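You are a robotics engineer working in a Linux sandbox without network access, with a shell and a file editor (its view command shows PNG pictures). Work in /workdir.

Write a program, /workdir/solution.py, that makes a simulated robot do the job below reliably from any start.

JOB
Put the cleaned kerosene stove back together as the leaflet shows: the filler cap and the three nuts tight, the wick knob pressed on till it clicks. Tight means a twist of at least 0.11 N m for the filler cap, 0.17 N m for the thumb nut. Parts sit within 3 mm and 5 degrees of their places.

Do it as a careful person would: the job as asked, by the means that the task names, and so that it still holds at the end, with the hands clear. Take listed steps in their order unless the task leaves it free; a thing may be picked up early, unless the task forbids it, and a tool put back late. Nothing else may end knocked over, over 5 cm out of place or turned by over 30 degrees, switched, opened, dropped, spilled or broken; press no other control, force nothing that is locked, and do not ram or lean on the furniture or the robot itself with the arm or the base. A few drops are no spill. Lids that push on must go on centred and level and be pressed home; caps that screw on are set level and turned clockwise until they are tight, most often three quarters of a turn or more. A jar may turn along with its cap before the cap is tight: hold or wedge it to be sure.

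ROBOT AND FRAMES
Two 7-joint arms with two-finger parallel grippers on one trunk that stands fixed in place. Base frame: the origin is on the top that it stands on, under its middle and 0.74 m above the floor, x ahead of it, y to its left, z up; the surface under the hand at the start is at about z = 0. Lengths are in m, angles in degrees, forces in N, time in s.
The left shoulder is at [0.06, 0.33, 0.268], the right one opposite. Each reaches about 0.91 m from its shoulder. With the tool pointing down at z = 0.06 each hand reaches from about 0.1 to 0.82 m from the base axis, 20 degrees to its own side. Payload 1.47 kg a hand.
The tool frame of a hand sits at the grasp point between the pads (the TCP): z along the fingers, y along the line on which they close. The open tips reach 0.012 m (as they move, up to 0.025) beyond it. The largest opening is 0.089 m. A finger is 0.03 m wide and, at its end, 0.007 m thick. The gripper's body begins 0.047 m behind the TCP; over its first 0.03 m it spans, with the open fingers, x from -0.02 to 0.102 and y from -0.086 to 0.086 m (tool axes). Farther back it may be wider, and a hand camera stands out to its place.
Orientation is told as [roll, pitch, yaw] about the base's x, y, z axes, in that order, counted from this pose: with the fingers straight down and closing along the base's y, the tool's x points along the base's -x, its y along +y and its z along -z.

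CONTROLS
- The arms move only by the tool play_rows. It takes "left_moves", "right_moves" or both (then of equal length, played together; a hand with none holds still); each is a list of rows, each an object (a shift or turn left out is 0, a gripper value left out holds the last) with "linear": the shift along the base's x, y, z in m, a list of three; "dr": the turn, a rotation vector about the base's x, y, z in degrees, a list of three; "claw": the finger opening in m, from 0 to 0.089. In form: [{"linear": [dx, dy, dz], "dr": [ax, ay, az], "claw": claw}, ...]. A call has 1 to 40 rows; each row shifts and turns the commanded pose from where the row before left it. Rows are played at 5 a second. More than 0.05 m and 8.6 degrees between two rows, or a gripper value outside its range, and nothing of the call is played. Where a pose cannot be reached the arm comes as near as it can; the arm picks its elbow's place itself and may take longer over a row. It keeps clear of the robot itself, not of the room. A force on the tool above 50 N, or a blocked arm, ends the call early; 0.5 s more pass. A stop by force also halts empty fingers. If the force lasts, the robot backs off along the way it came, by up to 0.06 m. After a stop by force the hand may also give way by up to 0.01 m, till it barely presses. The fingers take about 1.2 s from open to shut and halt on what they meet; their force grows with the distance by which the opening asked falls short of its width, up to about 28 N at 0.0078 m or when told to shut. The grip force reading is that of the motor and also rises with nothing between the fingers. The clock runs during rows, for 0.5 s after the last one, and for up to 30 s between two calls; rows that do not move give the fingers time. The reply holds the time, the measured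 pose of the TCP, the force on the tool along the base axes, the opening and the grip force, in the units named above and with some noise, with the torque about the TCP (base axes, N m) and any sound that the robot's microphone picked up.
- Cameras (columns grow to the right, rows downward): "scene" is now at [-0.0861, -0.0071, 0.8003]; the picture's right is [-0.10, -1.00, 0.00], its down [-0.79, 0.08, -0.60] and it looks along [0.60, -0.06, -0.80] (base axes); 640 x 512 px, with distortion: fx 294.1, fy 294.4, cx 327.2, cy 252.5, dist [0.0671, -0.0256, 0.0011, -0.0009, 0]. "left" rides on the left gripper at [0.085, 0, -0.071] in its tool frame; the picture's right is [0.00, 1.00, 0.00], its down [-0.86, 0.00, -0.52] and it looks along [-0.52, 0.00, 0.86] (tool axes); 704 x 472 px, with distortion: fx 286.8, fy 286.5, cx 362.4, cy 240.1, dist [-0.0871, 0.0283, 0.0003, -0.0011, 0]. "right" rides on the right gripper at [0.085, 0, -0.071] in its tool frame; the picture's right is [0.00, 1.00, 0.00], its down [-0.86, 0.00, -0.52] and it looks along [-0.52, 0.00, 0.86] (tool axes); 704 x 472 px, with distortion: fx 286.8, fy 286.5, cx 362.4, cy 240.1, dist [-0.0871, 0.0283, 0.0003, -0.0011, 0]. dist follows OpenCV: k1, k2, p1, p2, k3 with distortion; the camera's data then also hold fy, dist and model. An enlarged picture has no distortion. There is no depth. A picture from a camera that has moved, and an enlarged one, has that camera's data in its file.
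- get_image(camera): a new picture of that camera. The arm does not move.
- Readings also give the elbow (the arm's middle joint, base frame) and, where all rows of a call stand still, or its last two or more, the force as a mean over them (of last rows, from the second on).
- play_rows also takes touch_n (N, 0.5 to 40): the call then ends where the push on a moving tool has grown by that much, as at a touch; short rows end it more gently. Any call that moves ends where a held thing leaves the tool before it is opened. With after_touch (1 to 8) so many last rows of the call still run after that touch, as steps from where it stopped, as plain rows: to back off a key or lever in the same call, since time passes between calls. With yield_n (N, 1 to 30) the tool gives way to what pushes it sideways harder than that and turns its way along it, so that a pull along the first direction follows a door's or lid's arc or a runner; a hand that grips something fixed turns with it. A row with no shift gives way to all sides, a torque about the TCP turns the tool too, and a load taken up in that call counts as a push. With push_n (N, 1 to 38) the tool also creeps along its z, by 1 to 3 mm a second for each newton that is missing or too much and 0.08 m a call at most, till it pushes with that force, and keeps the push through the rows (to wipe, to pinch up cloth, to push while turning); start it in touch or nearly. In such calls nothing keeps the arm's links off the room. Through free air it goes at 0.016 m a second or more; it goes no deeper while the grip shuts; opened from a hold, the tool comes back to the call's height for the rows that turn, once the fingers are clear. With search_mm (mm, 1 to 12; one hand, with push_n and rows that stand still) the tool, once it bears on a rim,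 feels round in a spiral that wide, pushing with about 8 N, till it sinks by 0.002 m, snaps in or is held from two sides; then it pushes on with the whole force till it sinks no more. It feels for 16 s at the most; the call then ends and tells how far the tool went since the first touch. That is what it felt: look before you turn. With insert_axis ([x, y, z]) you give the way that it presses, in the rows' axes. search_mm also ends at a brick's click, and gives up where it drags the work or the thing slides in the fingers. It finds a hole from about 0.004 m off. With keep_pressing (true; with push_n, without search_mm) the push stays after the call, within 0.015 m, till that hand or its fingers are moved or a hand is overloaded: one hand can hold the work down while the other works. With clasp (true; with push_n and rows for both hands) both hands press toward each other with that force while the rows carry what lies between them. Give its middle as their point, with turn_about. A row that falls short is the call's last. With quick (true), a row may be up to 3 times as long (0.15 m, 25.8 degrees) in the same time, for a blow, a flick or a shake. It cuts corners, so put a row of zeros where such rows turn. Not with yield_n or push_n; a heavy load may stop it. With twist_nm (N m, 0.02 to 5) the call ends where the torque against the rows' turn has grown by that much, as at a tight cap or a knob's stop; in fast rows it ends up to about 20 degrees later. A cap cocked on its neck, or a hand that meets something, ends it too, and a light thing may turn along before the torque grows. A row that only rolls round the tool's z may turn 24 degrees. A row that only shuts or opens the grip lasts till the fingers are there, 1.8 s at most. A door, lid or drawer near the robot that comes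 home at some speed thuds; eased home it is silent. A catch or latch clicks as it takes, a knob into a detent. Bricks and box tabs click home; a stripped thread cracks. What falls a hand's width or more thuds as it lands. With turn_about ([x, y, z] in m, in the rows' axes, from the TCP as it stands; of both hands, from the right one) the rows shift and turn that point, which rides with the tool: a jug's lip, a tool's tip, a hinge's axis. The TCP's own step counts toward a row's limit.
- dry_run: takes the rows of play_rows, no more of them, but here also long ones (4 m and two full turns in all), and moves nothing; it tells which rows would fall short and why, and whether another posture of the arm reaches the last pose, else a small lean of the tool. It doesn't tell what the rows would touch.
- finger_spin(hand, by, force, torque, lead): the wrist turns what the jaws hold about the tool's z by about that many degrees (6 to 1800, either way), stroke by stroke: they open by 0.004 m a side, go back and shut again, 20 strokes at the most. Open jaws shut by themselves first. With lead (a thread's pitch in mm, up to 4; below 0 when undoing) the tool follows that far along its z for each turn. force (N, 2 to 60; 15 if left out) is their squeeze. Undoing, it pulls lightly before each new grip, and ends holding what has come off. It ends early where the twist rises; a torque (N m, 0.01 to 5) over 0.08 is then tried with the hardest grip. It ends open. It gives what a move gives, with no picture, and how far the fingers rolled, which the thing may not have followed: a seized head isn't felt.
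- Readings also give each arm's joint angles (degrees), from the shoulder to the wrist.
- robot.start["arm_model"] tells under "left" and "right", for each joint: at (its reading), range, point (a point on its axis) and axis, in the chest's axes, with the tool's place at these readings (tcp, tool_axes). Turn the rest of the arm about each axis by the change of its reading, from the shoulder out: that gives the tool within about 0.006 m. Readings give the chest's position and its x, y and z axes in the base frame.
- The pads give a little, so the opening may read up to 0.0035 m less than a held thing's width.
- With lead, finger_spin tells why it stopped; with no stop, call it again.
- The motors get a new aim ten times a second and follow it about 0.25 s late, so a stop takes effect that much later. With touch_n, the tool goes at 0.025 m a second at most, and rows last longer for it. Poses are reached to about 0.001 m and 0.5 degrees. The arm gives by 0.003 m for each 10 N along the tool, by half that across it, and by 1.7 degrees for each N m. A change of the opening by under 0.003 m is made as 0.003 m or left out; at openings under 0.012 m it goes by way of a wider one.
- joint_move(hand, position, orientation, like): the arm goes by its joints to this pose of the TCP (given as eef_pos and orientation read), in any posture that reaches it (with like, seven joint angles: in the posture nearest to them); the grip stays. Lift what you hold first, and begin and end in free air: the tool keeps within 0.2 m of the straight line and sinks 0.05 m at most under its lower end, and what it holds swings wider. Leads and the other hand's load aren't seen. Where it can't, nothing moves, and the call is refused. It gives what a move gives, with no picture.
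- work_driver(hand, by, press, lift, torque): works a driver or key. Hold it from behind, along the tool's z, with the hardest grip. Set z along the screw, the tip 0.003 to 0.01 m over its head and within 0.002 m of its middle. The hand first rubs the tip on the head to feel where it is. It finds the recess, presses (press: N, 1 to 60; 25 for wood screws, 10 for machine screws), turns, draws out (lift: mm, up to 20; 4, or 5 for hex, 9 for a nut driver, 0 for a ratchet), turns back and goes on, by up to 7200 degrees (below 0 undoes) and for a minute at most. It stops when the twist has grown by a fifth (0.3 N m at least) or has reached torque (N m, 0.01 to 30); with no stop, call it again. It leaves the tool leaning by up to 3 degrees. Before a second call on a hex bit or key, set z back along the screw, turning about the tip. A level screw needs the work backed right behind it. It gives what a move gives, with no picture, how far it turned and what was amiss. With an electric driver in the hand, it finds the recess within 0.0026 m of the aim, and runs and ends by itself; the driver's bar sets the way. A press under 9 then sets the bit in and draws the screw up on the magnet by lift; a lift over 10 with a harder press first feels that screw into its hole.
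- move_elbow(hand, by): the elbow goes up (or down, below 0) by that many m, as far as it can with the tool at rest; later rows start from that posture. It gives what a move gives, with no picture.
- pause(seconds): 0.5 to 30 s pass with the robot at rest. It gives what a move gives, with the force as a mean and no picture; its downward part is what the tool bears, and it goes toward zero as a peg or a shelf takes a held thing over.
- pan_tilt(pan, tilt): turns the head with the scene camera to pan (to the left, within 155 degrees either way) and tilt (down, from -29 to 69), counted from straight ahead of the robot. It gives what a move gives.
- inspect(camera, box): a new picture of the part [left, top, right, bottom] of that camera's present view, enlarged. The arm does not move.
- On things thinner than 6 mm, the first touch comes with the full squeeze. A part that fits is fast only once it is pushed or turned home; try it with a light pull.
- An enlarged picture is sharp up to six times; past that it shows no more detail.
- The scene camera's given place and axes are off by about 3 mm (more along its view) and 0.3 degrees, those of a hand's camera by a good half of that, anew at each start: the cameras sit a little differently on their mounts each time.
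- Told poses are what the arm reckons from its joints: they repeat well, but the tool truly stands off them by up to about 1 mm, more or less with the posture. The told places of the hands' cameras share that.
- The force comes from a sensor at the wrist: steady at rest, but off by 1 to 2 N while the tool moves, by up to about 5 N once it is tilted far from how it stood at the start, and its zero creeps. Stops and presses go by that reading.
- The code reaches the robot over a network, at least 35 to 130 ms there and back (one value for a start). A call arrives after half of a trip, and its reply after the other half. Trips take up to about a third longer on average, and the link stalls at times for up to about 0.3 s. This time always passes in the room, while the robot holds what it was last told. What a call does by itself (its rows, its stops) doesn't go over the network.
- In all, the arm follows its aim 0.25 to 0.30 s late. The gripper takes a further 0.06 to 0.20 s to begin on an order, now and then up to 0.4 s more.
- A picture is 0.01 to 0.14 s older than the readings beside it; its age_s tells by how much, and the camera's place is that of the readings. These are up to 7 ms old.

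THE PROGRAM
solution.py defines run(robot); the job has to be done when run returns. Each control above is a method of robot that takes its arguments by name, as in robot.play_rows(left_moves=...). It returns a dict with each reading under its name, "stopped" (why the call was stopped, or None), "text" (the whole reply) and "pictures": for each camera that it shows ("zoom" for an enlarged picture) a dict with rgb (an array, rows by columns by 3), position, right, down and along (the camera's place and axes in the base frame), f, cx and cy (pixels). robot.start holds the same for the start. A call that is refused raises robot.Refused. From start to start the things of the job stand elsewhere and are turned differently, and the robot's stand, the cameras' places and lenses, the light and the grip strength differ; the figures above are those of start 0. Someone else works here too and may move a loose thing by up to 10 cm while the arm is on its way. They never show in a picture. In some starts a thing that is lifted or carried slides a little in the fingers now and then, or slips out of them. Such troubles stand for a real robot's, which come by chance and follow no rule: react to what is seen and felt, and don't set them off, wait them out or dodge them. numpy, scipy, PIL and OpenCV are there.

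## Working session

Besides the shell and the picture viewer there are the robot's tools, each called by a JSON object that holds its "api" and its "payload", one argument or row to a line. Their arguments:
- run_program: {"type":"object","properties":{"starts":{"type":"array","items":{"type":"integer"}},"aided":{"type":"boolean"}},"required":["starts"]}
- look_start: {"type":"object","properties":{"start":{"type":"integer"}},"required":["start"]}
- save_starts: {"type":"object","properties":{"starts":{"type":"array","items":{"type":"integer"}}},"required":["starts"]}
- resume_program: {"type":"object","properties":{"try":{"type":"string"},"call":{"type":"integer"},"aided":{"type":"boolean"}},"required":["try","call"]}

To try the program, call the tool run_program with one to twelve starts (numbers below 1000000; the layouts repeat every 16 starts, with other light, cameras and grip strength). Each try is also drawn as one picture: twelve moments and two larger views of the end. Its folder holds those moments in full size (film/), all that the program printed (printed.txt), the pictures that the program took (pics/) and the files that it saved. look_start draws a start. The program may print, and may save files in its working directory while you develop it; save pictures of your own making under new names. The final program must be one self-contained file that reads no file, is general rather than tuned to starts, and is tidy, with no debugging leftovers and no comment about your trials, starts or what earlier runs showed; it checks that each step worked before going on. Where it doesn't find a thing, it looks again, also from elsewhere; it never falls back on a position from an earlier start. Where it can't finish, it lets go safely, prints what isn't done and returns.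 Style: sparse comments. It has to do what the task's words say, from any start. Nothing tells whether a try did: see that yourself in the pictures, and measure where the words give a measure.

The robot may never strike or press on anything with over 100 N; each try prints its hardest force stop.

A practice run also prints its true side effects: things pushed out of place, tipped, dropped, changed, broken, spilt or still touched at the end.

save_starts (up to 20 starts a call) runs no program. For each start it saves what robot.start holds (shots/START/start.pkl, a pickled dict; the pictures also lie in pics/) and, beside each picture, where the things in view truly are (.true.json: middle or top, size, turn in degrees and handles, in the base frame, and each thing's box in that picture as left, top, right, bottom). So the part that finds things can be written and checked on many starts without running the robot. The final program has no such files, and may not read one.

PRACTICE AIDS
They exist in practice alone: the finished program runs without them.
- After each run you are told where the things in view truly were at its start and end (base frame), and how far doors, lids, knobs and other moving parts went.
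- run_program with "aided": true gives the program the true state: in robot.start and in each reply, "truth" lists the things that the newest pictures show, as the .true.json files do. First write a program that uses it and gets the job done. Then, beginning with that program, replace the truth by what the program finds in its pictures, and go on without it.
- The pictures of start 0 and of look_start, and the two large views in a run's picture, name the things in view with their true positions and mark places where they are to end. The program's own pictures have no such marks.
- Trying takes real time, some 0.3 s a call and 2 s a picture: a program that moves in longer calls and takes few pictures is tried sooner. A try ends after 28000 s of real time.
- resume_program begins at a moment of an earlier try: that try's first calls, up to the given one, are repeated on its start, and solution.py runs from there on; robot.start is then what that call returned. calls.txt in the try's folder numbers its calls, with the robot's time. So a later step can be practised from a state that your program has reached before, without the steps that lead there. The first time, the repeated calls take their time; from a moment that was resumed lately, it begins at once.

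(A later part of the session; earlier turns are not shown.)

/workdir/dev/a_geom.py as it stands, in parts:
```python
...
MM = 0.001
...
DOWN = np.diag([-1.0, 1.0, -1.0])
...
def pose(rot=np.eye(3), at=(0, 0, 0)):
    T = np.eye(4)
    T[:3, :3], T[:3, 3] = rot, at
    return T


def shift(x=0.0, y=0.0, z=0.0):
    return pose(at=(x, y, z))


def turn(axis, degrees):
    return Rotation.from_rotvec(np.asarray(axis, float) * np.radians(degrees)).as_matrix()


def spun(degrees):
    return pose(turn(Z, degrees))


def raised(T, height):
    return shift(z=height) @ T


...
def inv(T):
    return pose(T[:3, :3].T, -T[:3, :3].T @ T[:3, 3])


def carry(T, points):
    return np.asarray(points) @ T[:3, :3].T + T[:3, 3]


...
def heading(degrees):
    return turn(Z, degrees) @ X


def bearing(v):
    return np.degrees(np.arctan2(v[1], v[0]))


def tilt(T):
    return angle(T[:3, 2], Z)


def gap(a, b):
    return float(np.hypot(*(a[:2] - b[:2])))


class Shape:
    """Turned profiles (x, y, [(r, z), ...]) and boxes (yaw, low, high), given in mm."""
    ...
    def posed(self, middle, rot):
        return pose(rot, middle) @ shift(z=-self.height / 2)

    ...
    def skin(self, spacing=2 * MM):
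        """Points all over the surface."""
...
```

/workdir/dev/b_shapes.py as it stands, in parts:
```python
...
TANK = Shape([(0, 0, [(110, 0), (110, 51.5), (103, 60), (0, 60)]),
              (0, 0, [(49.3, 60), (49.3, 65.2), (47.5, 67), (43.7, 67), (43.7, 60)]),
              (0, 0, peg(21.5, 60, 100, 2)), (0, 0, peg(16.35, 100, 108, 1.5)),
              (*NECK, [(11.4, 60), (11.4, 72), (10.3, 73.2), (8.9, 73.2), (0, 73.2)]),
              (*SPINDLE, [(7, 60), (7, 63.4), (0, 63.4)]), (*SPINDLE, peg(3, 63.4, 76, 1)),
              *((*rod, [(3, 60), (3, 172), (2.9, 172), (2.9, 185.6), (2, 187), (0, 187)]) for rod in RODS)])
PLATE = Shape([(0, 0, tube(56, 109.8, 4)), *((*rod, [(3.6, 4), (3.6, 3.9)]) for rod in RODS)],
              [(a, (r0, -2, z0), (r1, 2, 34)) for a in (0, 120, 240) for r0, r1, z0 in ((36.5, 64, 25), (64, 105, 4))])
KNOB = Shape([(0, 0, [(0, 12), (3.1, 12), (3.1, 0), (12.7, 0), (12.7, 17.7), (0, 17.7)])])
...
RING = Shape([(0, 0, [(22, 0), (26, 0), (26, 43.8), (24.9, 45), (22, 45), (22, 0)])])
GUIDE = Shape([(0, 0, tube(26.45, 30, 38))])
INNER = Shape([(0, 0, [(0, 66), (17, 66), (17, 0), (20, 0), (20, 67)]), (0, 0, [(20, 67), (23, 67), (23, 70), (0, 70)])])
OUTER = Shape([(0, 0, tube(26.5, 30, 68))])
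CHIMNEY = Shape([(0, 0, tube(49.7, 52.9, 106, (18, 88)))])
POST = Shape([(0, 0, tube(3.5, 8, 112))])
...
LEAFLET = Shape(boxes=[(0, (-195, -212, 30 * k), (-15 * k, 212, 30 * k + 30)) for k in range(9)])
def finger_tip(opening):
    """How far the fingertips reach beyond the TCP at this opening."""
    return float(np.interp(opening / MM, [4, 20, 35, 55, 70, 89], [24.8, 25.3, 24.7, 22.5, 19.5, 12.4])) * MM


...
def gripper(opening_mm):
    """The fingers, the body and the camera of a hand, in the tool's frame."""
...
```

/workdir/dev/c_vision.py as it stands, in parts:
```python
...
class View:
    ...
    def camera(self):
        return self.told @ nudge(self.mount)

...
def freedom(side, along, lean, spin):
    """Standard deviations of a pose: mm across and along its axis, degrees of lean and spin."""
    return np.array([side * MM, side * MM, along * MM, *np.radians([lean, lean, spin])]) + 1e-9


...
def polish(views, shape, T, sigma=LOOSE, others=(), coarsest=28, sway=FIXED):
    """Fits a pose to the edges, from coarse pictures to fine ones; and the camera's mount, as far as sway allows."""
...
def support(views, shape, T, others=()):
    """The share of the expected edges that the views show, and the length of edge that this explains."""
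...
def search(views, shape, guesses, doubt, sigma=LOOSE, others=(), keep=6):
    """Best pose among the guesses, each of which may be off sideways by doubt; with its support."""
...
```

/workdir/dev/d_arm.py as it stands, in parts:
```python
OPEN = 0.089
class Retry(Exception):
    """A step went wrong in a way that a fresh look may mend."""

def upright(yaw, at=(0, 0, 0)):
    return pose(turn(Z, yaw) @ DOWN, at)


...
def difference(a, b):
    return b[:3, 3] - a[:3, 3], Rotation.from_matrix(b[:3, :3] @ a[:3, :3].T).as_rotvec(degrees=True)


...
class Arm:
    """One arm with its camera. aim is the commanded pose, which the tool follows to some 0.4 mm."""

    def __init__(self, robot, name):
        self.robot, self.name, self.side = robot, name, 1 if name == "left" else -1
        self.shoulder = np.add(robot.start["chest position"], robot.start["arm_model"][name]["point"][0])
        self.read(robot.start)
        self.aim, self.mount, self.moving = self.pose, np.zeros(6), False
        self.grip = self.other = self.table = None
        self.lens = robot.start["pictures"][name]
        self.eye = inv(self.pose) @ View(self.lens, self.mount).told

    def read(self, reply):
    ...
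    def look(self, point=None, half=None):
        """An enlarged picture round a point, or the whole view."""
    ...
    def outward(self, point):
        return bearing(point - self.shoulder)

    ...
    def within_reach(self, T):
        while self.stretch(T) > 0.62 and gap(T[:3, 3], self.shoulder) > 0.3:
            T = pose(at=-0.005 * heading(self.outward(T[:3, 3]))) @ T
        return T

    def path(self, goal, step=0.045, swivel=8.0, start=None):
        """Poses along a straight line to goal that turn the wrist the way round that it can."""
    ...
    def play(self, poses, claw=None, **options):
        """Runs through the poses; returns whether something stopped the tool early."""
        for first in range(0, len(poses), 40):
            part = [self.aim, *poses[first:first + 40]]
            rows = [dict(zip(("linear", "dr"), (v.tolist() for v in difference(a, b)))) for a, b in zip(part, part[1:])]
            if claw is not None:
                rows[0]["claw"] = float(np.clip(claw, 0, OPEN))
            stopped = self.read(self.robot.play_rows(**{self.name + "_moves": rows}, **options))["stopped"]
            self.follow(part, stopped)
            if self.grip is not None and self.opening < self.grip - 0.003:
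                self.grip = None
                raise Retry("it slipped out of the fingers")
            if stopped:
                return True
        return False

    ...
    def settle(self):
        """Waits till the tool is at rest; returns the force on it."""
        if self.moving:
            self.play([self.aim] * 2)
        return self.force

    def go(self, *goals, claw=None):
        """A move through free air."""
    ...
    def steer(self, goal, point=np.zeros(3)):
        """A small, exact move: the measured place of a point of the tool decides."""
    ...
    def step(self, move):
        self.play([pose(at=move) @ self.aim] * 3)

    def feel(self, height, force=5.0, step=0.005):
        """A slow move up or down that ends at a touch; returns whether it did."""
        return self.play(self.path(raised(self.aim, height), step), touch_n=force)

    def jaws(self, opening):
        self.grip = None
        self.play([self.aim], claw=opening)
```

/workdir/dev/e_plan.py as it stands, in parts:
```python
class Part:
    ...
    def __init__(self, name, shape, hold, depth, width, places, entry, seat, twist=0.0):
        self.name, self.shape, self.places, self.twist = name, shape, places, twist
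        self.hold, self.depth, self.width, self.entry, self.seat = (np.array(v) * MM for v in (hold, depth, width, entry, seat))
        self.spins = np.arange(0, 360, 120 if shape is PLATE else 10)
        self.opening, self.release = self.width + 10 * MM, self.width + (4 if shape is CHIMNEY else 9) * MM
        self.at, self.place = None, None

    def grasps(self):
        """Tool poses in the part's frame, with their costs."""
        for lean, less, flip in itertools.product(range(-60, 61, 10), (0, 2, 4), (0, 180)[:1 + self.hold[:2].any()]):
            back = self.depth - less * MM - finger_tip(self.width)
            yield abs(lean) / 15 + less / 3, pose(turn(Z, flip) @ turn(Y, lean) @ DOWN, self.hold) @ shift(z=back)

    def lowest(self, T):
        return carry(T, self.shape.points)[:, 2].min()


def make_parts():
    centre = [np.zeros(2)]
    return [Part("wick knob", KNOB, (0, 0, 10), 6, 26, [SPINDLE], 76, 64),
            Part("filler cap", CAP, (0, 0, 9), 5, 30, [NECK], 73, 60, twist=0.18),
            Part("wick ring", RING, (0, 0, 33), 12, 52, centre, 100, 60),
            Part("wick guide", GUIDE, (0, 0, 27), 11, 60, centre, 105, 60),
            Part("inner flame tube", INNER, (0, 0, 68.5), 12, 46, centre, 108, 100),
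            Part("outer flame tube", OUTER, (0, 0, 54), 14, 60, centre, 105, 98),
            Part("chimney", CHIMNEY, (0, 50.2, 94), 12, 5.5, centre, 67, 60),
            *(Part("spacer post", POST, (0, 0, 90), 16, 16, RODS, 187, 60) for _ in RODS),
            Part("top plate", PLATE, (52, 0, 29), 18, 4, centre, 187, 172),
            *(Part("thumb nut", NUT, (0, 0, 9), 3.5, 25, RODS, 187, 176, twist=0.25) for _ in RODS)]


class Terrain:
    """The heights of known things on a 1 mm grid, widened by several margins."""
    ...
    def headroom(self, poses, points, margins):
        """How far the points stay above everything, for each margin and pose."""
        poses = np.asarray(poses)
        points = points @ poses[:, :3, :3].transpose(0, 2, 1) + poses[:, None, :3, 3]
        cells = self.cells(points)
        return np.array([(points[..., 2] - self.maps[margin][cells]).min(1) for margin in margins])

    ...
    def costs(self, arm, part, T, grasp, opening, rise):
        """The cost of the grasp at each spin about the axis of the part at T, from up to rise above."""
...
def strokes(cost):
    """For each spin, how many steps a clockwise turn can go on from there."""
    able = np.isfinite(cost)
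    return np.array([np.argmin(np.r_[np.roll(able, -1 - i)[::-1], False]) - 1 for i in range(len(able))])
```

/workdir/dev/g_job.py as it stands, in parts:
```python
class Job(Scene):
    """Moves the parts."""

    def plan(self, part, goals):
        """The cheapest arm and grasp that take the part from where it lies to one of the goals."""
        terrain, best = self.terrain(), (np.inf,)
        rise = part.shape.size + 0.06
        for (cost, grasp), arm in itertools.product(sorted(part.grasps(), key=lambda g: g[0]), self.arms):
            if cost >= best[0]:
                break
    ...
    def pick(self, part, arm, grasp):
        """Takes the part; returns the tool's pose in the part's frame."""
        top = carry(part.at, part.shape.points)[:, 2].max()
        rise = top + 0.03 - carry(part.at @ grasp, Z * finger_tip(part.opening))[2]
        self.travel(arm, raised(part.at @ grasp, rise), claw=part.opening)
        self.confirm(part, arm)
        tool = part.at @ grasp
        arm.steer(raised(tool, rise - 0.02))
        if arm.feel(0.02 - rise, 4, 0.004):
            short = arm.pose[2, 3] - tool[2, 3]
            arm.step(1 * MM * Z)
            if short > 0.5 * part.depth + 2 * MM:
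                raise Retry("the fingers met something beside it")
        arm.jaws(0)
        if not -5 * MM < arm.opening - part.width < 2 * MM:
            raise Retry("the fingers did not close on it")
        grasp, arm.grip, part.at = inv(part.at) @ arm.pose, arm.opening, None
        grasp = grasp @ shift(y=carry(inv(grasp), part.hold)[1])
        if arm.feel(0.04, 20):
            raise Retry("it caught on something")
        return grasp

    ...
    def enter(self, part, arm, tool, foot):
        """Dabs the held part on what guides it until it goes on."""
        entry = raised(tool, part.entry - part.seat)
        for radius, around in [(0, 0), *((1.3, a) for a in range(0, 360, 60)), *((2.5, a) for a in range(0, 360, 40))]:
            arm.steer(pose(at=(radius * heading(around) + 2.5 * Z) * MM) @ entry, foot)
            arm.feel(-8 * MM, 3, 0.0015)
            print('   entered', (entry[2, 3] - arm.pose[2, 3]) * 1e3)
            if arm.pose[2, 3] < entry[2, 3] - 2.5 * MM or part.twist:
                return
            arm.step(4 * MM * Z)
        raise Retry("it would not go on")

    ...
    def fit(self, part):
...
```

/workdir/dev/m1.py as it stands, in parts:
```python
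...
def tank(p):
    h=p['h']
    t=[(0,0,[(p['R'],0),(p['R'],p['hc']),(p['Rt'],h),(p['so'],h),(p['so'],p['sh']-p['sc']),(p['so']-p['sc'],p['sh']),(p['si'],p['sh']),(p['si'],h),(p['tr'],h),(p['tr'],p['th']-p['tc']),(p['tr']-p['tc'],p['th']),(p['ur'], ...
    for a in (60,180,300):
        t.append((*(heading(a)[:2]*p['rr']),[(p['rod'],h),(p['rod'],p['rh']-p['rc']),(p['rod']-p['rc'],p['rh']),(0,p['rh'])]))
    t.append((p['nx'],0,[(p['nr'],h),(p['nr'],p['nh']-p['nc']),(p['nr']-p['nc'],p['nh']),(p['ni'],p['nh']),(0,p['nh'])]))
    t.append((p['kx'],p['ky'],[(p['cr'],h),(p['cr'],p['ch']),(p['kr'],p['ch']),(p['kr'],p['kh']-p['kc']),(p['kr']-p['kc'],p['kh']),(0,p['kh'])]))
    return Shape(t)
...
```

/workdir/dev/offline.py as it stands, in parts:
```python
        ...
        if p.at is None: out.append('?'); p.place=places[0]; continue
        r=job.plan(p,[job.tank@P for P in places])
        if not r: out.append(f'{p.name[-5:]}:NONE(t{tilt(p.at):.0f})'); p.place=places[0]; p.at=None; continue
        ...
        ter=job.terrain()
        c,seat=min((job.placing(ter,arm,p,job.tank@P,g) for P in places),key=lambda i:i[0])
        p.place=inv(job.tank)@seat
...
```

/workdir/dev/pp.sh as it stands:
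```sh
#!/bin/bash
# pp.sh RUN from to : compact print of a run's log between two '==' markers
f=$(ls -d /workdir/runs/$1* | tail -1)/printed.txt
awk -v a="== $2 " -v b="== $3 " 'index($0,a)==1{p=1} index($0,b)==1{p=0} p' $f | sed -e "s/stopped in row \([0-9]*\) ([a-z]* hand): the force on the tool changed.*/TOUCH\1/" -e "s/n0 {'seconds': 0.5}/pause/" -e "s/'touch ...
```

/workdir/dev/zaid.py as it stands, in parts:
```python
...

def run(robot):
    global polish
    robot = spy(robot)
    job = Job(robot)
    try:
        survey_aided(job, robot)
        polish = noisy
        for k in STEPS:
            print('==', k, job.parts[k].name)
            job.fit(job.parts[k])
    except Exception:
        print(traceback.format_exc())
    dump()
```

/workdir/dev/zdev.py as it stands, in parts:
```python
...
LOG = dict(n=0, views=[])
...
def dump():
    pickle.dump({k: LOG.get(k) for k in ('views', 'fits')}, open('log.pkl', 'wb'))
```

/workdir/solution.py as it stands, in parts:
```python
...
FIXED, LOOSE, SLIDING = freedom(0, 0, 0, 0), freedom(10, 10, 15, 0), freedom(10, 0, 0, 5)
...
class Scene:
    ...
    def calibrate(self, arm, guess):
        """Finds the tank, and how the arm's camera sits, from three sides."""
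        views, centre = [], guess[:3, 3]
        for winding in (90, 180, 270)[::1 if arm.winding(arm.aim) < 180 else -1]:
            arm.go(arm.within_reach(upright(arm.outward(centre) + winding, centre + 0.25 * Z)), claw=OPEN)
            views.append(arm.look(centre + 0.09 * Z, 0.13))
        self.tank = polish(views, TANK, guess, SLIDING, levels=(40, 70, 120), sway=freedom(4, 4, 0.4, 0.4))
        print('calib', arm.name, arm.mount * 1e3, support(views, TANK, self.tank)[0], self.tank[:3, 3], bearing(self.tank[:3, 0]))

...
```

View /workdir/pics/a.png

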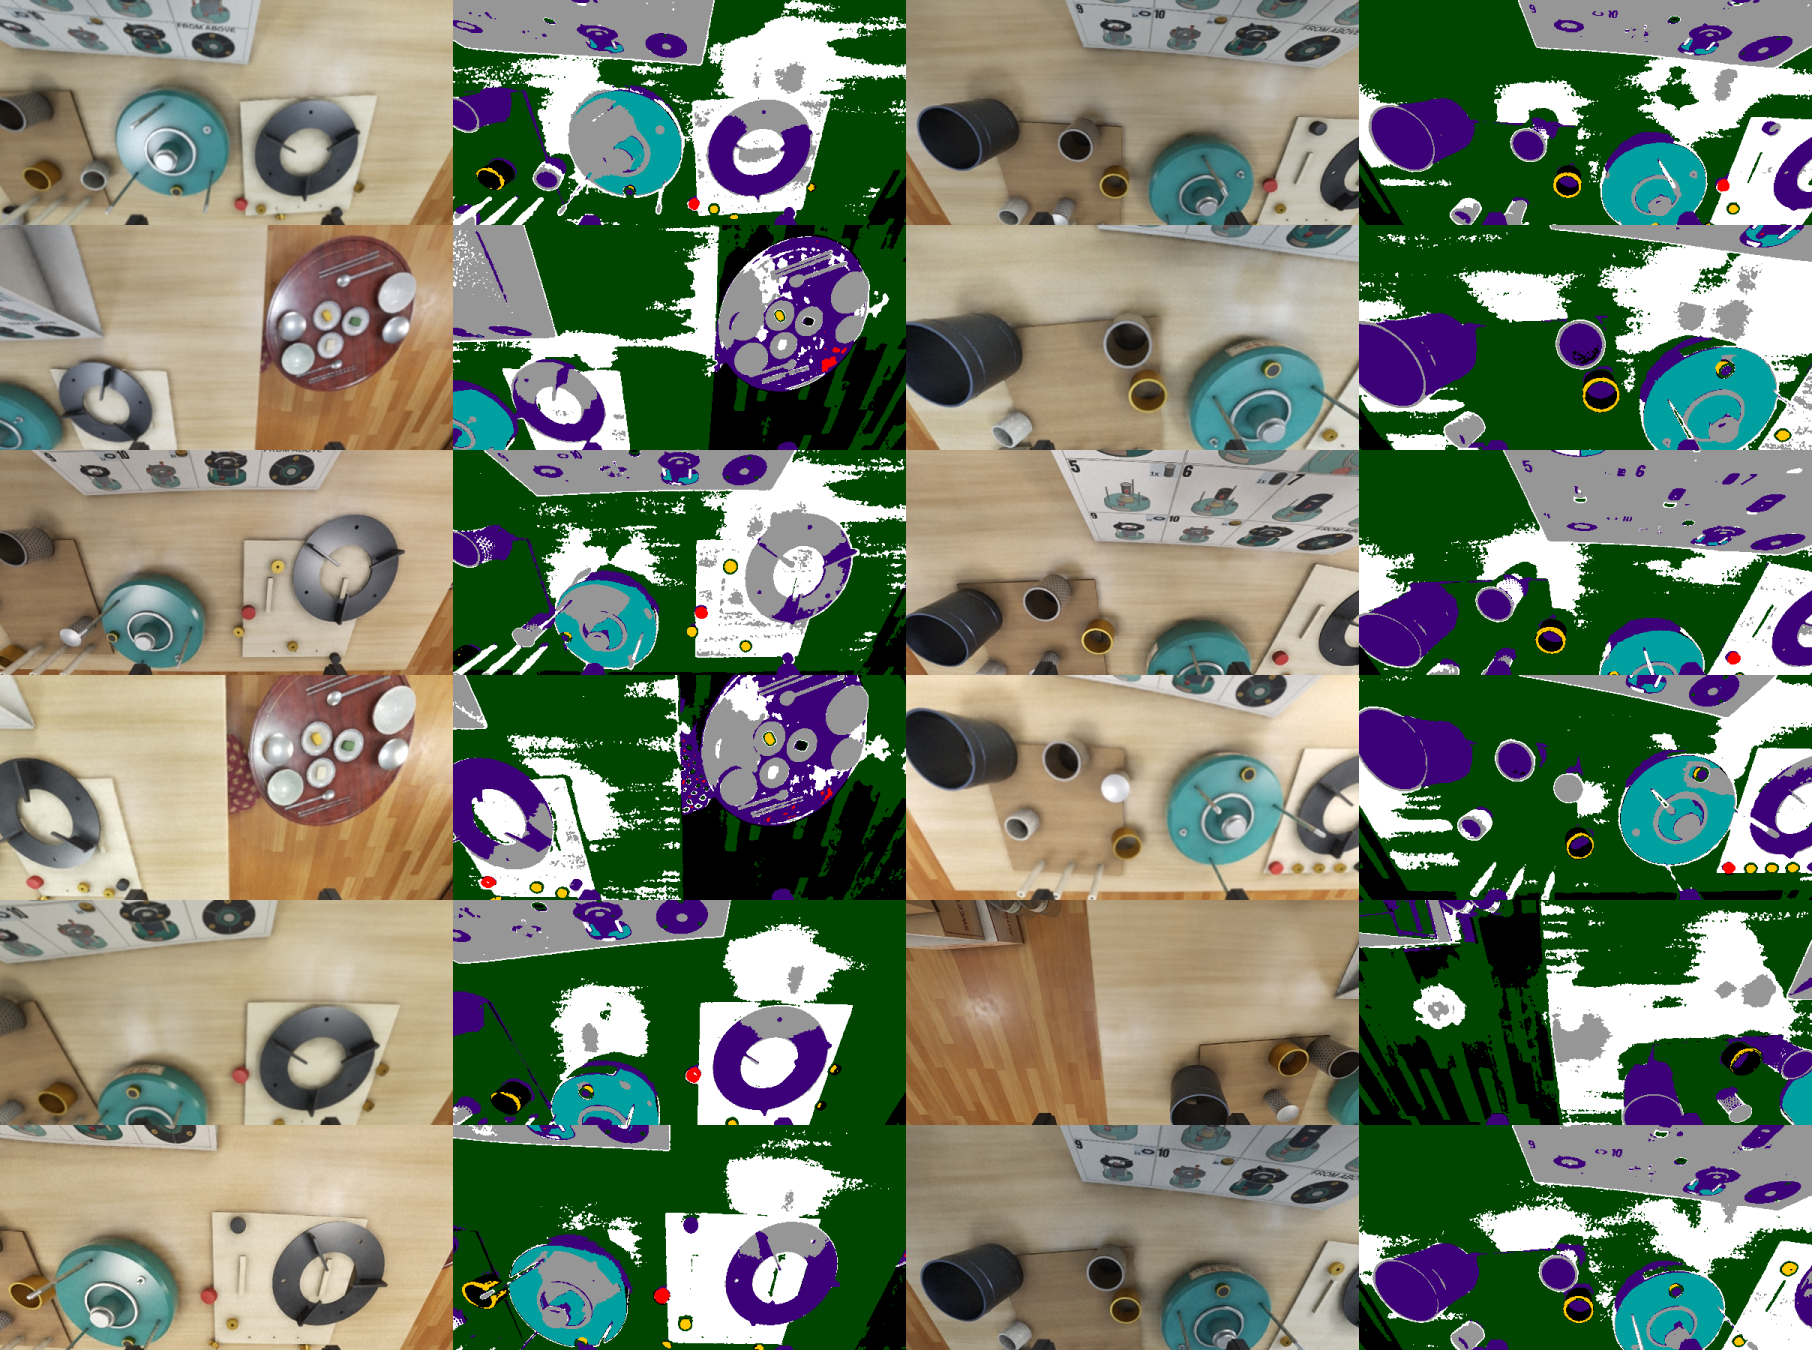

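```bash
cd /workdir/dev; ./pp.sh 012 1 2 | grep -E "twist|stroke" | head -24 | cut -c1-200
```

```text
 stroke 3 [-0.153 0.439 7.3 ]
 #187 l n6 {'twist_nm': 0.18} [591.2 58.3 96.2] [2.3 -2.3 -138.3] F [1.3 0.7 2.8] Tz0.02 w 0.0309 28.1 
 stroke 3 [0.421 0.077 7.701]
 #192 l n6 {'twist_nm': 0.18} [590.7 57.9 96.7] [2.1 -2.4 -138.6] F [-2.0 2.3 3.6] Tz0.02 w 0.0309 27.6 
 stroke 3 [0.353 0.095 8.2 ]
 #197 l n6 {'twist_nm': 0.18} [590.7 58.0 97.2] [2.3 -2.3 -138.4] F [-2.1 2.0 3.7] Tz0.03 w 0.0313 27.9 
 stroke 3 [0.126 0.232 8.501]
 #202 l n6 {'twist_nm': 0.18} [590.9 58.1 97.5] [2.3 -2.3 -138.4] F [-2.0 2.4 3.4] Tz0.04 w 0.0313 27.5 
 stroke 3 [0.438 0.177 8.601]
 #207 l n6 {'twist_nm': 0.18} [590.8 57.9 97.5] [2.1 -2.3 -138.3] F [-1.6 1.9 3.4] Tz0.03 w 0.0309 28.5 
 stroke 3 [-0.023 0.225 9.3 ]
 #212 l n6 {'twist_nm': 0.18} [590.9 58.4 98.3] [2.6 -2.2 -138.2] F [0.0 1.0 3.0] Tz0.03 w 0.0309 28.1 
 stroke 3 [0.091 0.14 9.3 ]
 #217 l n6 {'twist_nm': 0.18} [591.0 58.2 98.2] [2.0 -2.3 -138.4] F [1.1 0.3 2.6] Tz0.03 w 0.0309 28.0 
 stroke 3 [ 0.582 -0.105 9.501]
 #222 l n6 {'twist_nm': 0.18} [590.4 57.9 98.4] [2.1 -2.4 -138.2] F [-1.6 2.0 3.9] Tz0.03 w 0.0304 28.0 
 stroke 3 [ 0.009 -0.004 9.701]
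 #227 l n6 {'twist_nm': 0.18} [590.8 58.5 98.6] [2.4 -2.4 -138.4] F [-1.3 1.4 2.2] Tz0.03 w 0.0309 27.8 
 stroke 3 [-0.041 0.002 10.101]
 #232 l n6 {'twist_nm': 0.18} [590.8 58.3 99.0] [2.0 -2.5 -138.5] F [-1.0 1.0 2.4] Tz0.01 w 0.0309 27.4 
 stroke 3 [-0.14 -0.014 10.001]
 #237 l n6 {'twist_nm': 0.18} [591.3 58.5 99.0] [2.1 -2.4 -138.3] F [1.2 2.1 3.4] Tz0.03 w 0.0309 28.2 
 stroke 3 [ 0.003 0.143 10.302]
 #242 l n6 {'twist_nm': 0.18} [591.1 58.3 99.2] [2.3 -2.5 -138.3] F [1.2 0.7 2.6] Tz0.02 w 0.0309 27.9 
```

```bash
cd /workdir/dev; mkdir -p old; cp *.py old/; python3 - <<'EOF'
import re
s=open('d_arm.py').read()
s=s.replace("""        self.grip = self.other = self.table = None
""","""        self.other = self.table = self.part = self.grasp = self.grip = None
        self.free = 0.0
""")
s=s.replace("""    \"\"\"One arm with its camera. aim is the commanded pose, which the tool follows to some 0.4 mm.\"\"\"
""","""    \"\"\"One arm with its camera. aim is the commanded pose, grasp the tool's pose in the frame of the part that
    it holds, free the height above which the hand may move sideways.\"\"\"
""")
s=s.replace("""            if self.grip is not None and self.opening < self.grip - 0.003:
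                self.grip = None
""","""            if self.part and self.opening < self.grip - 2.5 * MM:
                self.part = None
""")
s=s.replace("""    def jaws(self, opening):
        self.grip = None
        self.play([self.aim], claw=opening)""","""    def jaws(self, opening):
        self.part = None
        self.play([self.aim], claw=opening)

    def clasp(self, part):
        self.jaws(0)
        if not -5 * MM < self.opening - part.width < 2 * MM:
            raise Retry("the fingers did not close on it")
        self.grip = self.opening

    def unload(self, rest):
        \"\"\"Gives way until the force is about what it was at rest.\"\"\"
        for _ in range(5):
            load = self.settle() - rest
            if np.linalg.norm(load) < 2.5:
                break
            share = [0.25, 0.25, 0.4] if load[2] < 5 else [0.1, 0.1, 0.4]
            self.step(np.clip(load * share, -6, 6) * MM)

    def withdraw(self, gently=0.025):
        \"\"\"Straight up into free air, at first by feel.\"\"\"
        height = self.free - self.aim[2, 3]
        if height > MM and self.feel(min(height, gently), 18):
            raise Retry("the hand caught on something")
        if height > gently + MM:
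            self.go(raised(self.aim, height - gently))
        self.free = 0.0""")
open('d_arm.py','w').write(s)

s=open('e_plan.py').read()
s=s.replace("twist=0.18","twist=0.15").replace("twist=0.25","twist=0.22")
s=s.replace("        self.at, self.place = None, None\n","        self.at, self.place, self.done = None, None, False\n")
open('e_plan.py','w').write(s)
EOF
cat > f_scene.py <<'EOF'


ABOVE = TANK.height + 0.018
SAFE = 0.33


class Scene:
    """Knows where everything is, and moves the hands about between it."""

    def __init__(self, robot):
        self.arms = left, right = Arm(robot, "left"), Arm(robot, "right")
        left.other, right.other = right, left
        self.parts, self.tank, self.leaflet, self.bumps = make_parts(), None, None, []

    def where(self, part):
        return part.at if part.place is None else self.tank @ part.place

    def things(self, but=None):
        known = [(TANK, self.tank), *((part.shape, self.where(part)) for part in self.parts if part is not but)]
        return [(shape, T) for shape, T in known if T is not None]

    def near(self, point, but=None):
        """What may hide something at the point."""
        return [(shape, T) for shape, T in self.things(but) if gap(T[:3, 3], point) < shape.radius + 0.2]

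    def terrain(self):
        return Terrain([*self.things(), (LEAFLET, self.leaflet), *self.bumps])

    def seats(self, part):
        """The vacant places of a part, in the tank's frame."""
        taken = [other.place[:3, 3] for other in self.parts if other.shape is part.shape and other.place is not None]
        return [shift(*xy * MM, part.seat) for xy in part.places if all(gap(xy * MM, at) > 0.01 for at in taken)]

    def travel(self, arm, goal, claw=None):
        """Up, across and down to goal, no higher than it takes to stay well clear."""
        terrain = self.terrain()
        points = [shape.skin(10 * MM) for shape in gripper(round(max(arm.opening, claw or 0) / MM))]
        points = np.vstack(points + ([carry(inv(arm.grasp), arm.part.shape.skin(6 * MM))] if arm.part else []))
        for height in np.arange(min(arm.aim[2, 3], goal[2, 3]), 0.45, 0.015):
            a, b = (T if T[2, 3] >= height else arm.within_reach(raised(T, height - T[2, 3])) for T in (arm.aim, goal))
            if terrain.headroom([a, *arm.path(b, 0.015, 6, a)], points, [16]).min() > 0.014:
                break
        if a is not arm.aim:
            arm.go(a)
        arm.go(*([b] if b is goal else [b, goal]), claw=claw)

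    def stand_by(self, arm):
        """Takes an idle hand aside, to where its camera sees the stove."""
        at = np.array([0.42, 0.48 * arm.side, SAFE])
        goal = pose(turn(Z, bearing(self.tank[:3, 3] - at)) @ turn(Y, -35) @ DOWN, at)
        if np.linalg.norm(arm.aim[:3, 3] - at) > 0.01:
            self.travel(arm, goal, claw=OPEN)

    def calibrate(self, arm, guess):
        """Finds the tank, and how the arm's camera sits, from three sides."""
        views, centre = [], guess[:3, 3]
        for winding in (90, 180, 270)[::1 if arm.winding(arm.aim) < 180 else -1]:
            arm.go(arm.within_reach(upright(arm.outward(centre) + winding, centre + 0.25 * Z)), claw=OPEN)
            views.append(arm.look(centre + 0.09 * Z, 0.13))
        self.tank = polish(views, TANK, guess, SLIDING, coarsest=40, sway=freedom(4, 4, 0.4, 0.4))
        print('calib', arm.name, arm.mount * 1e3, support(views, TANK, self.tank)[0], self.tank[:3, 3], bearing(self.tank[:3, 0]))

    def confirm(self, part, arm):
        """Checks from close by that the part still lies where it was seen, and refines its pose."""
        middle = part.shape.middle(part.at)
        views, others = [arm.look(middle, 1.4 * part.shape.size + 0.005)], self.near(middle, part)
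        lean = 0 if tilt(part.at) < 0.01 else 5
        T = polish(views, part.shape, part.at, freedom(3, 1, lean, 5 * (part.shape is PLATE)), others)
        if support(views, part.shape, T, others)[0] < 0.3:
            part.at = None
            raise Retry("it is no longer there")
        part.at = T

    def sight(self, arm, target):
        """Measures the tank, and the part in the hand over its target, from two sides."""
        shape, wide = arm.part.shape, arm.look(self.tank[:3, 3] + 0.1 * Z, 0.14)
        held = arm.pose @ inv(arm.grasp)
        points = np.vstack([carry(held, shape.points), target])
        centre = (points.min(0) + points.max(0)) / 2
        half = np.linalg.norm(points - centre, axis=1).max()
        own, side = arm.look(shape.middle(held), 1.2 * shape.size + 0.015), arm.other.look(centre, half + 0.04)
        stove = self.near(target)
        others = [*stove[1:], (shape, held)]
        self.tank = polish([wide, own], TANK, self.tank, freedom(2, 0, 0, 1), others, coarsest=100)
        side.mount = side.mount.copy()
        polish([side], TANK, self.tank, FIXED, others, coarsest=100, sway=freedom(3, 0, 0, 0))
        fits = [polish([own, side], shape, held, freedom(4, 4, lean, 4 * (shape is PLATE)), stove) for lean in (0, 8)]
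        level, leaning = (support([own, side], shape, T, stove)[0] for T in fits)
        arm.grasp = inv(fits[bool(leaning > level + 0.04)]) @ arm.pose

    def examine(self, part, arm):
        """Checks from two sides that the part sits in its place."""
        seat = self.where(part)
        middle = part.shape.middle(seat)
        views, others = [a.look(middle, 1.2 * part.shape.size + 0.02) for a in (arm, arm.other)], self.near(middle, part)
        T = polish(views, part.shape, seat, freedom(3, 6, 5, 0), others)
        print('   examine', (inv(seat) @ T)[:3, 3] * 1e3, round(tilt(T), 1), support(views, part.shape, T, others)[0])
EOF
cat > h_job.py <<'EOF'


class Job(Finder):
    """Moves the parts."""

    def plan(self, part, start, goals):
        """The cheapest arm and grasp that take the part from start to one of the goals, or None."""
        terrain, best = self.terrain(), (np.inf,)
        for (cost, grasp), arm in itertools.product(part.grasps(), self.arms):
            if cost >= best[0] or not goals:
                break
            picks = terrain.costs(arm, part, start, grasp, part.opening, self.lift(part, start))
            cost += picks.min() + 10 * max(-arm.side * start[1, 3], 0)
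            if cost < best[0]:
                cost += self.placing(terrain, arm, part, goals, grasp)[0]
            if cost < best[0]:
                best = cost, arm, spun(part.spins[picks.argmin()]) @ grasp
        return best[1:] or None

    def on_stove(self, T):
        return gap(T[:3, 3], self.tank[:3, 3]) < TANK.radius

    def lift(self, part, T):
        """How far a part at T has to rise to be free."""
        return ABOVE - part.lowest(T) if self.on_stove(T) else 0.045

    def placing(self, terrain, arm, part, goals, grasp):
        """The cost and the pose of the part for the best goal and spin at which to set it down."""
        best = np.inf, None
        for goal in goals:
            cost = terrain.costs(arm, part, goal, grasp, part.release, self.lift(part, goal))
            if part.twist and self.on_stove(goal):
                cost = cost + 12 / (strokes(cost) + 2)
            if cost.min() < best[0]:
                best = cost.min(), goal @ spun(part.spins[cost.argmin()])
        return best

    def destinations(self, part):
        """Its seats; else spots at which to stand it for a new grip; else ones at which to lay it on its side."""
        seats = [self.tank @ place for place in self.seats(part)]
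        yield seats
        spots = self.free_spots(part)
        yield [spot for spot in spots if self.plan(part, spot, seats)]
        yield [spot @ spun(a) @ pose(turn(Y, 90), Z * part.shape.radius) for spot in spots[:2] for a in range(0, 360, 60)]

    def pick(self, part):
        plan = next(filter(None, (self.plan(part, part.at, goals) for goals in self.destinations(part))), None)
        if plan is None:
            part.at, self.bumps = None, []
            raise Retry("no hand can take it where it lies")
        arm, grasp = plan
        self.stand_by(arm.other)
        top = TANK.height if self.on_stove(part.at) else carry(part.at, part.shape.points)[:, 2].max()
        rise = top + 0.03 - carry(part.at @ grasp, Z * finger_tip(part.opening))[2]
        self.travel(arm, raised(part.at @ grasp, rise), claw=part.opening)
        self.confirm(part, arm)
        self.reach(arm, part, part.at @ grasp, rise)
        arm.clasp(part)
        grasp = inv(part.at) @ arm.pose
        arm.part, arm.grasp = part, grasp @ shift(y=carry(inv(grasp), part.hold)[1])
        arm.free, part.at = arm.aim[2, 3] + self.lift(part, part.at), None
        arm.withdraw(0.035 if part.shape is POST else 0.012)

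    def reach(self, arm, part, tool, rise):
        """Lowers the open fingers round a part."""
        arm.free, rise = arm.aim[2, 3], min(rise - 0.02, 2 * part.shape.size)
        arm.steer(raised(tool, rise))
        if arm.feel(-rise, 4, 0.004):
            arm.step(MM * Z)
            if arm.pose[2, 3] - tool[2, 3] > 0.5 * part.depth + 3 * MM:
                self.bumps.append((PADS(arm.opening), arm.pose))
                raise Retry("the fingers met something beside it")

    def deliver(self, part, arm):
        terrain = self.terrain()
        options = (self.placing(terrain, arm, part, goals, arm.grasp)[1] for goals in self.destinations(part))
        goal = next((T for T in options if T is not None), None)
        if goal is None:
            raise GiveUp(f"there is no room to set the {part.name} down")
        self.travel(arm, raised(goal, self.lift(part, goal)) @ arm.grasp)
        if self.on_stove(goal):
            self.mount(part, arm, inv(self.tank) @ goal)
        else:
            self.set_down(part, arm, goal)

    def set_down(self, part, arm, goal):
        arm.free, rest = arm.aim[2, 3] + 0.02, arm.settle()
        arm.feel(-self.lift(part, goal) - 0.01, 3, 0.003)
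        arm.unload(rest)
        part.at = arm.pose @ inv(arm.grasp)
        arm.jaws(part.opening)
        arm.withdraw()

    def mount(self, part, arm, place):
        """Puts the held part in its place, which is given in the tank's frame."""
        arm.free = arm.aim[2, 3]
        self.hover(part, arm, place, ABOVE)
        if part.entry + 0.04 < ABOVE:
            if arm.feel(part.entry + 0.015 - ABOVE):
                raise Retry("it met something over its place")
            self.hover(part, arm, place, part.entry + 0.015)
        rest, tool = arm.settle(), self.tank @ place @ arm.grasp
        self.enter(part, arm, tool)
        short = self.lower(part, arm, tool, rest)
        print('   short', short * 1e3)
        if part.twist:
            self.stroke(part, arm, arm.grasp, 90)
        arm.unload(rest)
        part.place = place
        arm.jaws(part.release)
        arm.free = arm.aim[2, 3] + ABOVE - carry(arm.aim, Z * finger_tip(part.release))[2]
        arm.withdraw()

    def hover(self, part, arm, place, height):
        """Brings the held part over its place, by sight."""
        for _ in range(4):
            self.sight(arm, carry(self.tank @ place, Z * (part.entry - part.seat)))
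            tool = raised(self.tank @ place, height - part.seat) @ arm.grasp
            move, spin = difference(arm.pose, tool)
            arm.play(arm.path(tool, 0.01, 3))
            if np.linalg.norm(move[:2]) < 2.5 * MM and np.linalg.norm(spin) < 2:
                break

    def enter(self, part, arm, tool):
        """Dabs the held part on what guides it until it goes on."""
        entry = raised(tool, part.entry - part.seat)
        for radius, around in [(0, 0), *((1.3, a) for a in range(0, 360, 60)), *((2.5, a) for a in range(0, 360, 40))]:
            arm.steer(pose(at=(radius * heading(around) + 2.5 * Z) * MM) @ entry, inv(arm.grasp)[:3, 3])
            arm.feel(-8 * MM, 3, 0.0015)
            print('   entered', (entry[2, 3] - arm.pose[2, 3]) * 1e3)
            if arm.pose[2, 3] < entry[2, 3] - 2.5 * MM or part.twist:
                return
            arm.step(4 * MM * Z)
        raise Retry("it would not go on")

    def lower(self, part, arm, tool, rest):
        """Slides the held part down toward its seat, easing off side loads; returns how far short it stayed."""
        stuck = 0
        while stuck < (1 if part.twist or part.shape is KNOB else 3):
            load, height = arm.settle() - rest, arm.pose[2, 3] - tool[2, 3]
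            print('   load', load, 'height', height * 1e3)
            if np.linalg.norm(load[:2]) > 1.2:
                arm.step(np.clip(load * [1, 1, 0] * 0.25, -1, 1) * MM)
            touched = arm.feel(-min(height + 3 * MM, 0.035), 3 + stuck, 0.004 if height > 0.03 else 0.002)
            if touched and arm.pose[2, 3] - tool[2, 3] < 1.5 * MM or height < -3 * MM:
                break
            stuck = stuck + 1 if height - (arm.pose[2, 3] - tool[2, 3]) < 1 * MM else 0
        return arm.pose[2, 3] - tool[2, 3]

    def stance(self, part, seat):
        """The best arm and grasp for working on a part that is on the stove."""
        terrain, best = self.terrain(), (np.inf,)
        for (cost, grasp), arm in itertools.product(part.grasps(), self.arms):
            if cost < best[0]:
                placing, T = self.placing(terrain, arm, part, [seat], grasp)
                cost += placing + 2 * (arm is not self.busy())
                if cost < best[0]:
                    best = cost, arm, inv(seat) @ T @ grasp
        if len(best) == 1:
            raise GiveUp(f"no hand can get at the {part.name}")
        self.stand_by(best[1].other)
        return best[1:]

    def busy(self):
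        return min(self.arms, key=lambda arm: gap(arm.aim[:3, 3], self.tank[:3, 3]))

    def press(self, part):
        """Pushes the knob home with shut fingers."""
        seat = self.where(part)
        arm, grasp = self.stance(part, seat)
        tool = pose((seat @ grasp)[:3, :3], carry(seat, Z * part.shape.height)) @ shift(z=-finger_tip(0))
        self.travel(arm, raised(tool, ABOVE - part.seat - part.shape.height), claw=0)
        arm.free = arm.aim[2, 3]
        arm.steer(raised(tool, 0.016))
        rest = arm.settle()
        arm.feel(-0.02, 3, 0.002)
        for _ in range(25):
            load = arm.settle() - rest
            arm.step(np.r_[np.clip(load[:2] * 0.3, -1.5, 1.5), -2] * MM)
            if re.search("snap|click", arm.heard) or load[2] > 38:
                break
        arm.unload(rest)
        arm.withdraw(0.005)

    def stroke(self, part, arm, grasp, most=360):
        """Turns the part in the fingers clockwise under a light push; returns the angle if it did not come tight."""
        T = arm.aim @ inv(grasp)
        span = min(10 * strokes(self.terrain().costs(arm, part, T, grasp, part.release, 0))[0], most)
        poses = [raised(T, -(1 + a / 150) * MM) @ spun(-a) @ grasp for a in np.arange(0, span + 1, 5)]
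        print('   stroke', span, (inv(self.tank) @ arm.pose @ inv(grasp))[:3, 3] * 1e3)
        if poses and arm.play(poses, twist_nm=part.twist):
            arm.settle()
            return True
        return False

    def tighten(self, part):
        seat = raised(self.where(part), 2 * MM)
        arm, grasp = self.stance(part, seat)
        tool = seat @ grasp
        rise = ABOVE + 0.01 - carry(tool, Z * finger_tip(part.release))[2]
        self.travel(arm, raised(tool, rise), claw=part.release)
        self.reach(arm, part, tool, rise)
        for _ in range(12):
            rest = arm.settle()
            arm.clasp(part)
            tight = self.stroke(part, arm, grasp)
            arm.jaws(part.release)
            if tight:
                break
            T = arm.aim @ inv(grasp)
            back = (bearing(seat[:3, 0]) - bearing(T[:3, 0])) % 360
            arm.play([seat @ spun(-a) @ grasp for a in np.linspace(back, 0, int(back / 8) + 2)])
        arm.withdraw(0.012)

    def advance(self, part):
        """Takes a part from whatever state it is in to being done."""
        for _ in range(4):
            if part.place is None and part.at is None and not any(arm.part for arm in self.arms):
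                self.find(part)
            if part.at is not None:
                self.pick(part)
            for arm in self.arms:
                if arm.part:
                    self.deliver(part, arm)
            if part.place is not None:
                if part.twist:
                    self.tighten(part)
                elif part.shape is KNOB:
                    self.press(part)
                self.examine(part, self.busy())
                return
        raise Retry("it never got to the stove")
EOF
git -C /workdir status >/dev/null 2>&1; rm g_job.py
cat > g_find.py <<'EOF'


class Finder(Scene):
    pass
EOF
python3 - <<'EOF'
s=open('/workdir/dev/e_plan.py').read()
s=s.replace('''        """Tool poses in the part's frame, with their costs."""
        for lean, less, flip in itertools.product(range(-60, 61, 10), (0, 2, 4), (0, 180)[:1 + self.hold[:2].any()]):
            back = self.depth - less * MM - finger_tip(self.width)
            yield abs(lean) / 15 + less / 3, pose(turn(Z, flip) @ turn(Y, lean) @ DOWN, self.hold) @ shift(z=back)
''','''        """Costs and tool poses in the part's frame, the cheapest first."""
        back = self.depth - finger_tip(self.width)
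        choices = itertools.product(range(-60, 61, 10), (0, 2, 4), (0, 180)[:1 + self.hold[:2].any()])
        return sorted(((abs(lean) / 15 + less / 3, pose(turn(Z, flip) @ turn(Y, lean) @ DOWN, self.hold) @ shift(z=back - less * MM))
                       for lean, less, flip in choices), key=lambda choice: choice[0])
''')
open('/workdir/dev/e_plan.py','w').write(s)
s=open('/workdir/dev/d_arm.py').read()
s=s.replace('''def upright(yaw''','''class GiveUp(Exception):
    """The job cannot be finished."""


def upright(yaw''')
open('/workdir/dev/d_arm.py','w').write(s)
s=open('/workdir/dev/b_shapes.py').read()
s+='''

def fingertips(opening):
    half, tip = opening / MM / 2, finger_tip(opening) / MM
    return Shape(boxes=[(yaw, (-12, half + 2, tip - 1), (12, half + 7, tip)) for yaw in (0, 180)])
'''
open('/workdir/dev/b_shapes.py','w').write(s)
s=open('/workdir/dev/h_job.py').read()
s=s.replace('PADS(arm.opening)','fingertips(arm.opening)')
open('/workdir/dev/h_job.py','w').write(s)
s=open('/workdir/dev/zaid.py').read()
s=s.replace("            job.fit(job.parts[k])\n","""            for attempt in range(3):
                try:
                    job.advance(job.parts[k]); break
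                except Retry as e:
                    print('RETRY', e)
                    for arm in job.arms:
                        if not arm.part and arm.free: arm.jaws(arm.opening + 0.008)
                        arm.withdraw()
            else: break
            pickle.dump(dict(tank=job.tank, leaflet=job.leaflet, mounts=[a.mount for a in job.arms], parts=[(p.at, p.place) for p in job.parts], n=LOG['n']), open(f'state{k}.pkl', 'wb'))
""")
s=s.replace("def run(robot):","""def find_aided(self, part):
    arm = self.arms[part.shape in (RING, GUIDE, INNER, OUTER, CHIMNEY, POST)]
    s, views = arm.side, []
    self.stand_by(arm.other)
    for y, yaw in ((0.215, 180 - 90 * s), (0.435, 180 + 90 * s)):
        self.travel(arm, upright(yaw, (0.53, y * s, SAFE)), claw=OPEN)
        views.append(arm.look(np.array([0.53, 0.32 * s, 0.02]), 0.24))
    for t in LOG['last']['truth']:
        c = np.array(t['centre'])
        if part.name in t['name'] and all(np.linalg.norm(sh.middle(T) - c) > 0.01 for sh, T in self.things() if sh is part.shape):
            zoom = arm.look(c, 1.5 * part.shape.size)
            rots = [turn(Z, a) for a in range(0, 120, 6)] if part.shape is PLATE else [turn(Z, a) @ turn(Y, t['tilt']) for a in range(0, 360, 15 if t['tilt'] > 2 else 360)]
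            T, share = search([views[0], zoom], part.shape, [part.shape.posed(c, r) for r in rots], 0.004, freedom(10, 10, 15, 10 * (part.shape is PLATE)), keep=3)
            if part.shape is not PLATE:
                T = part.shape.posed(part.shape.middle(T), turn(Z, bearing(T[:3, 2])) @ turn(Y, tilt(T) * (tilt(T) > 3)))
            part.at = T
            return
    raise GiveUp('not found')
Finder.find = find_aided


def run(robot):""")
open('/workdir/dev/zaid.py','w').write(s)
EOF
sed -i 's/levels=(40, 70, 120)/coarsest=40/' *.py; ./build.sh zdev.py zaid.py zsteps.py; sed -i 's/job.plan(p,\[job.tank@P for P in places\])/job.plan(p,p.at,[job.tank@P for P in places])/; s/c,seat=min((job.placing(ter,arm,p,job.tank@P,g) for P in places),key=lambda i:i\[0\])/c,seat=job.placing(ter,arm,p,[job.tank@P for P in places],g)/' offline.py; timeout 500 python3 offline.py
```

```text
1204 ../solution.py
0 knob:l0/0  cap:l21/0 ring:r16/0 uide:r0/0  tube:NONE(t87) tube:r0/0 mney:r8/0 post:r0/0 post:r0/0 post:r0/0 late:l0/0  nut:l21/20  nut:l17/0  nut:l0/0 4s
1 knob:l0/0  cap:l22/0 ring:r0/0 uide:r0/0 tube:r0/0 tube:r0/0 mney:r6/0 post:r0/0 post:r0/0 post:r10/10 late:l0/0  nut:l9/40  nut:l0/0  nut:l11/30 4s
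2 knob:l0/0  cap:l0/0 ring:r12/0 uide:r0/0 tube:r0/0 tube:r11/0 mney:r8/0 post:r0/0 post:r0/0 post:r20/20 late:l0/0  nut:l0/0  nut:l19/20  nut:l0/0 4s
3 knob:l0/0  cap:l0/0 ring:r17/0 uide:r0/0 tube:r38/50 tube:r0/0 mney:r6/0 post:r0/0 post:r0/0 post:r10/10 late:l5/0  nut:l9/30  nut:l0/0  nut:l0/0 4s
4 knob:l0/0  cap:l19/0 ring:r0/0 uide:r0/0 tube:r0/0 tube:r0/0 mney:r10/10 post:r0/0 post:r0/0 post:r10/10 late:l0/0  nut:l0/0  nut:l0/0  nut:l0/0 3s
5 knob:l0/0  cap:r0/0 ring:r0/0 uide:r9/0 tube:r0/0 tube:r0/0 mney:r7/0 post:r0/0 post:r0/0 post:r0/0 late:l5/0  nut:l0/0  nut:l0/0  nut:l11/10 4s
6 knob:l10/10  cap:l0/0 ring:r0/0 uide:r0/0 tube:r0/0 tube:r0/0 mney:r0/0 post:r0/0 post:r10/10 post:r20/20 late:l0/0  nut:l0/0  nut:l0/0  nut:l10/10 4s
7 knob:l0/0  cap:l0/0 ring:r0/0 uide:r0/0 tube:r0/0 tube:r0/0 mney:r0/0 post:r0/0 post:r0/0 post:r10/10 late:l8/0  nut:l11/30  nut:l0/0  nut:l0/0 3s
8 knob:l0/0  cap:l0/0 ring:r10/10 uide:r0/0 tube:r2/0 tube:r0/0 mney:r0/0 post:r0/0 post:r0/0 post:r10/10 late:l0/0  nut:l0/0  nut:l0/0  nut:l31/20 4s
9 knob:l0/0  cap:l0/0 ring:r0/0 uide:r13/0 tube:r0/0 tube:r0/0 mney:r6/0 post:r0/0 post:r10/10 post:r10/10 late:l0/0  nut:l0/0  nut:l0/0  nut:l0/0 4s
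10 knob:l0/0  cap:l0/0 ring:r0/0 uide:r0/0 tube:r0/0 tube:r0/0 mney:r0/0 post:r0/0 post:r0/0 post:r10/10 late:l4/0  nut:l10/10  nut:l20/30  nut:l14/30 4s
11 knob:l41/10  cap:l21/0 ring:r10/10 uide:r0/0 tube:r10/10 tube:r10/10 mney:r7/0 post:r0/0 post:r10/10 post:r30/30 late:l0/0  nut:l0/0  nut:l16/0  nut:l4/20 6s
12 knob:l36/50 r cap:NONE(t22) ring:r0/0 uide:r0/0 tube:r0/0 tube:r3/10 mney:r6/0 post:r0/0 post:r10/10 post:r10/10 late:l0/0  nut:l0/0  nut:l19/30  nut:l30/30 6s
13 knob:l0/0  cap:l0/0 ring:r0/0 uide:r0/0 tube:r0/0 tube:r0/0 mney:r8/0 post:r0/0 post:r0/0 post:r0/0 late:l0/0  nut:l0/0  nut:r4/20  nut:l31/10 4s
14 knob:l0/0  cap:l0/0 ring:r13/0 uide:r0/0 tube:r0/0 tube:r0/0 mney:r0/0 post:r0/0 post:r0/0 post:r10/10 late:l5/0  nut:l12/30  nut:l10/10  nut:l10/10 4s
15 knob:l0/0  cap:l21/0 ring:r16/0 uide:r0/0 tube:r37/50 tube:r0/0 mney:r0/0 post:r0/0 post:r0/0 post:r0/0 late:l0/0  nut:l15/0  nut:l0/0  nut:l0/0 3s
```

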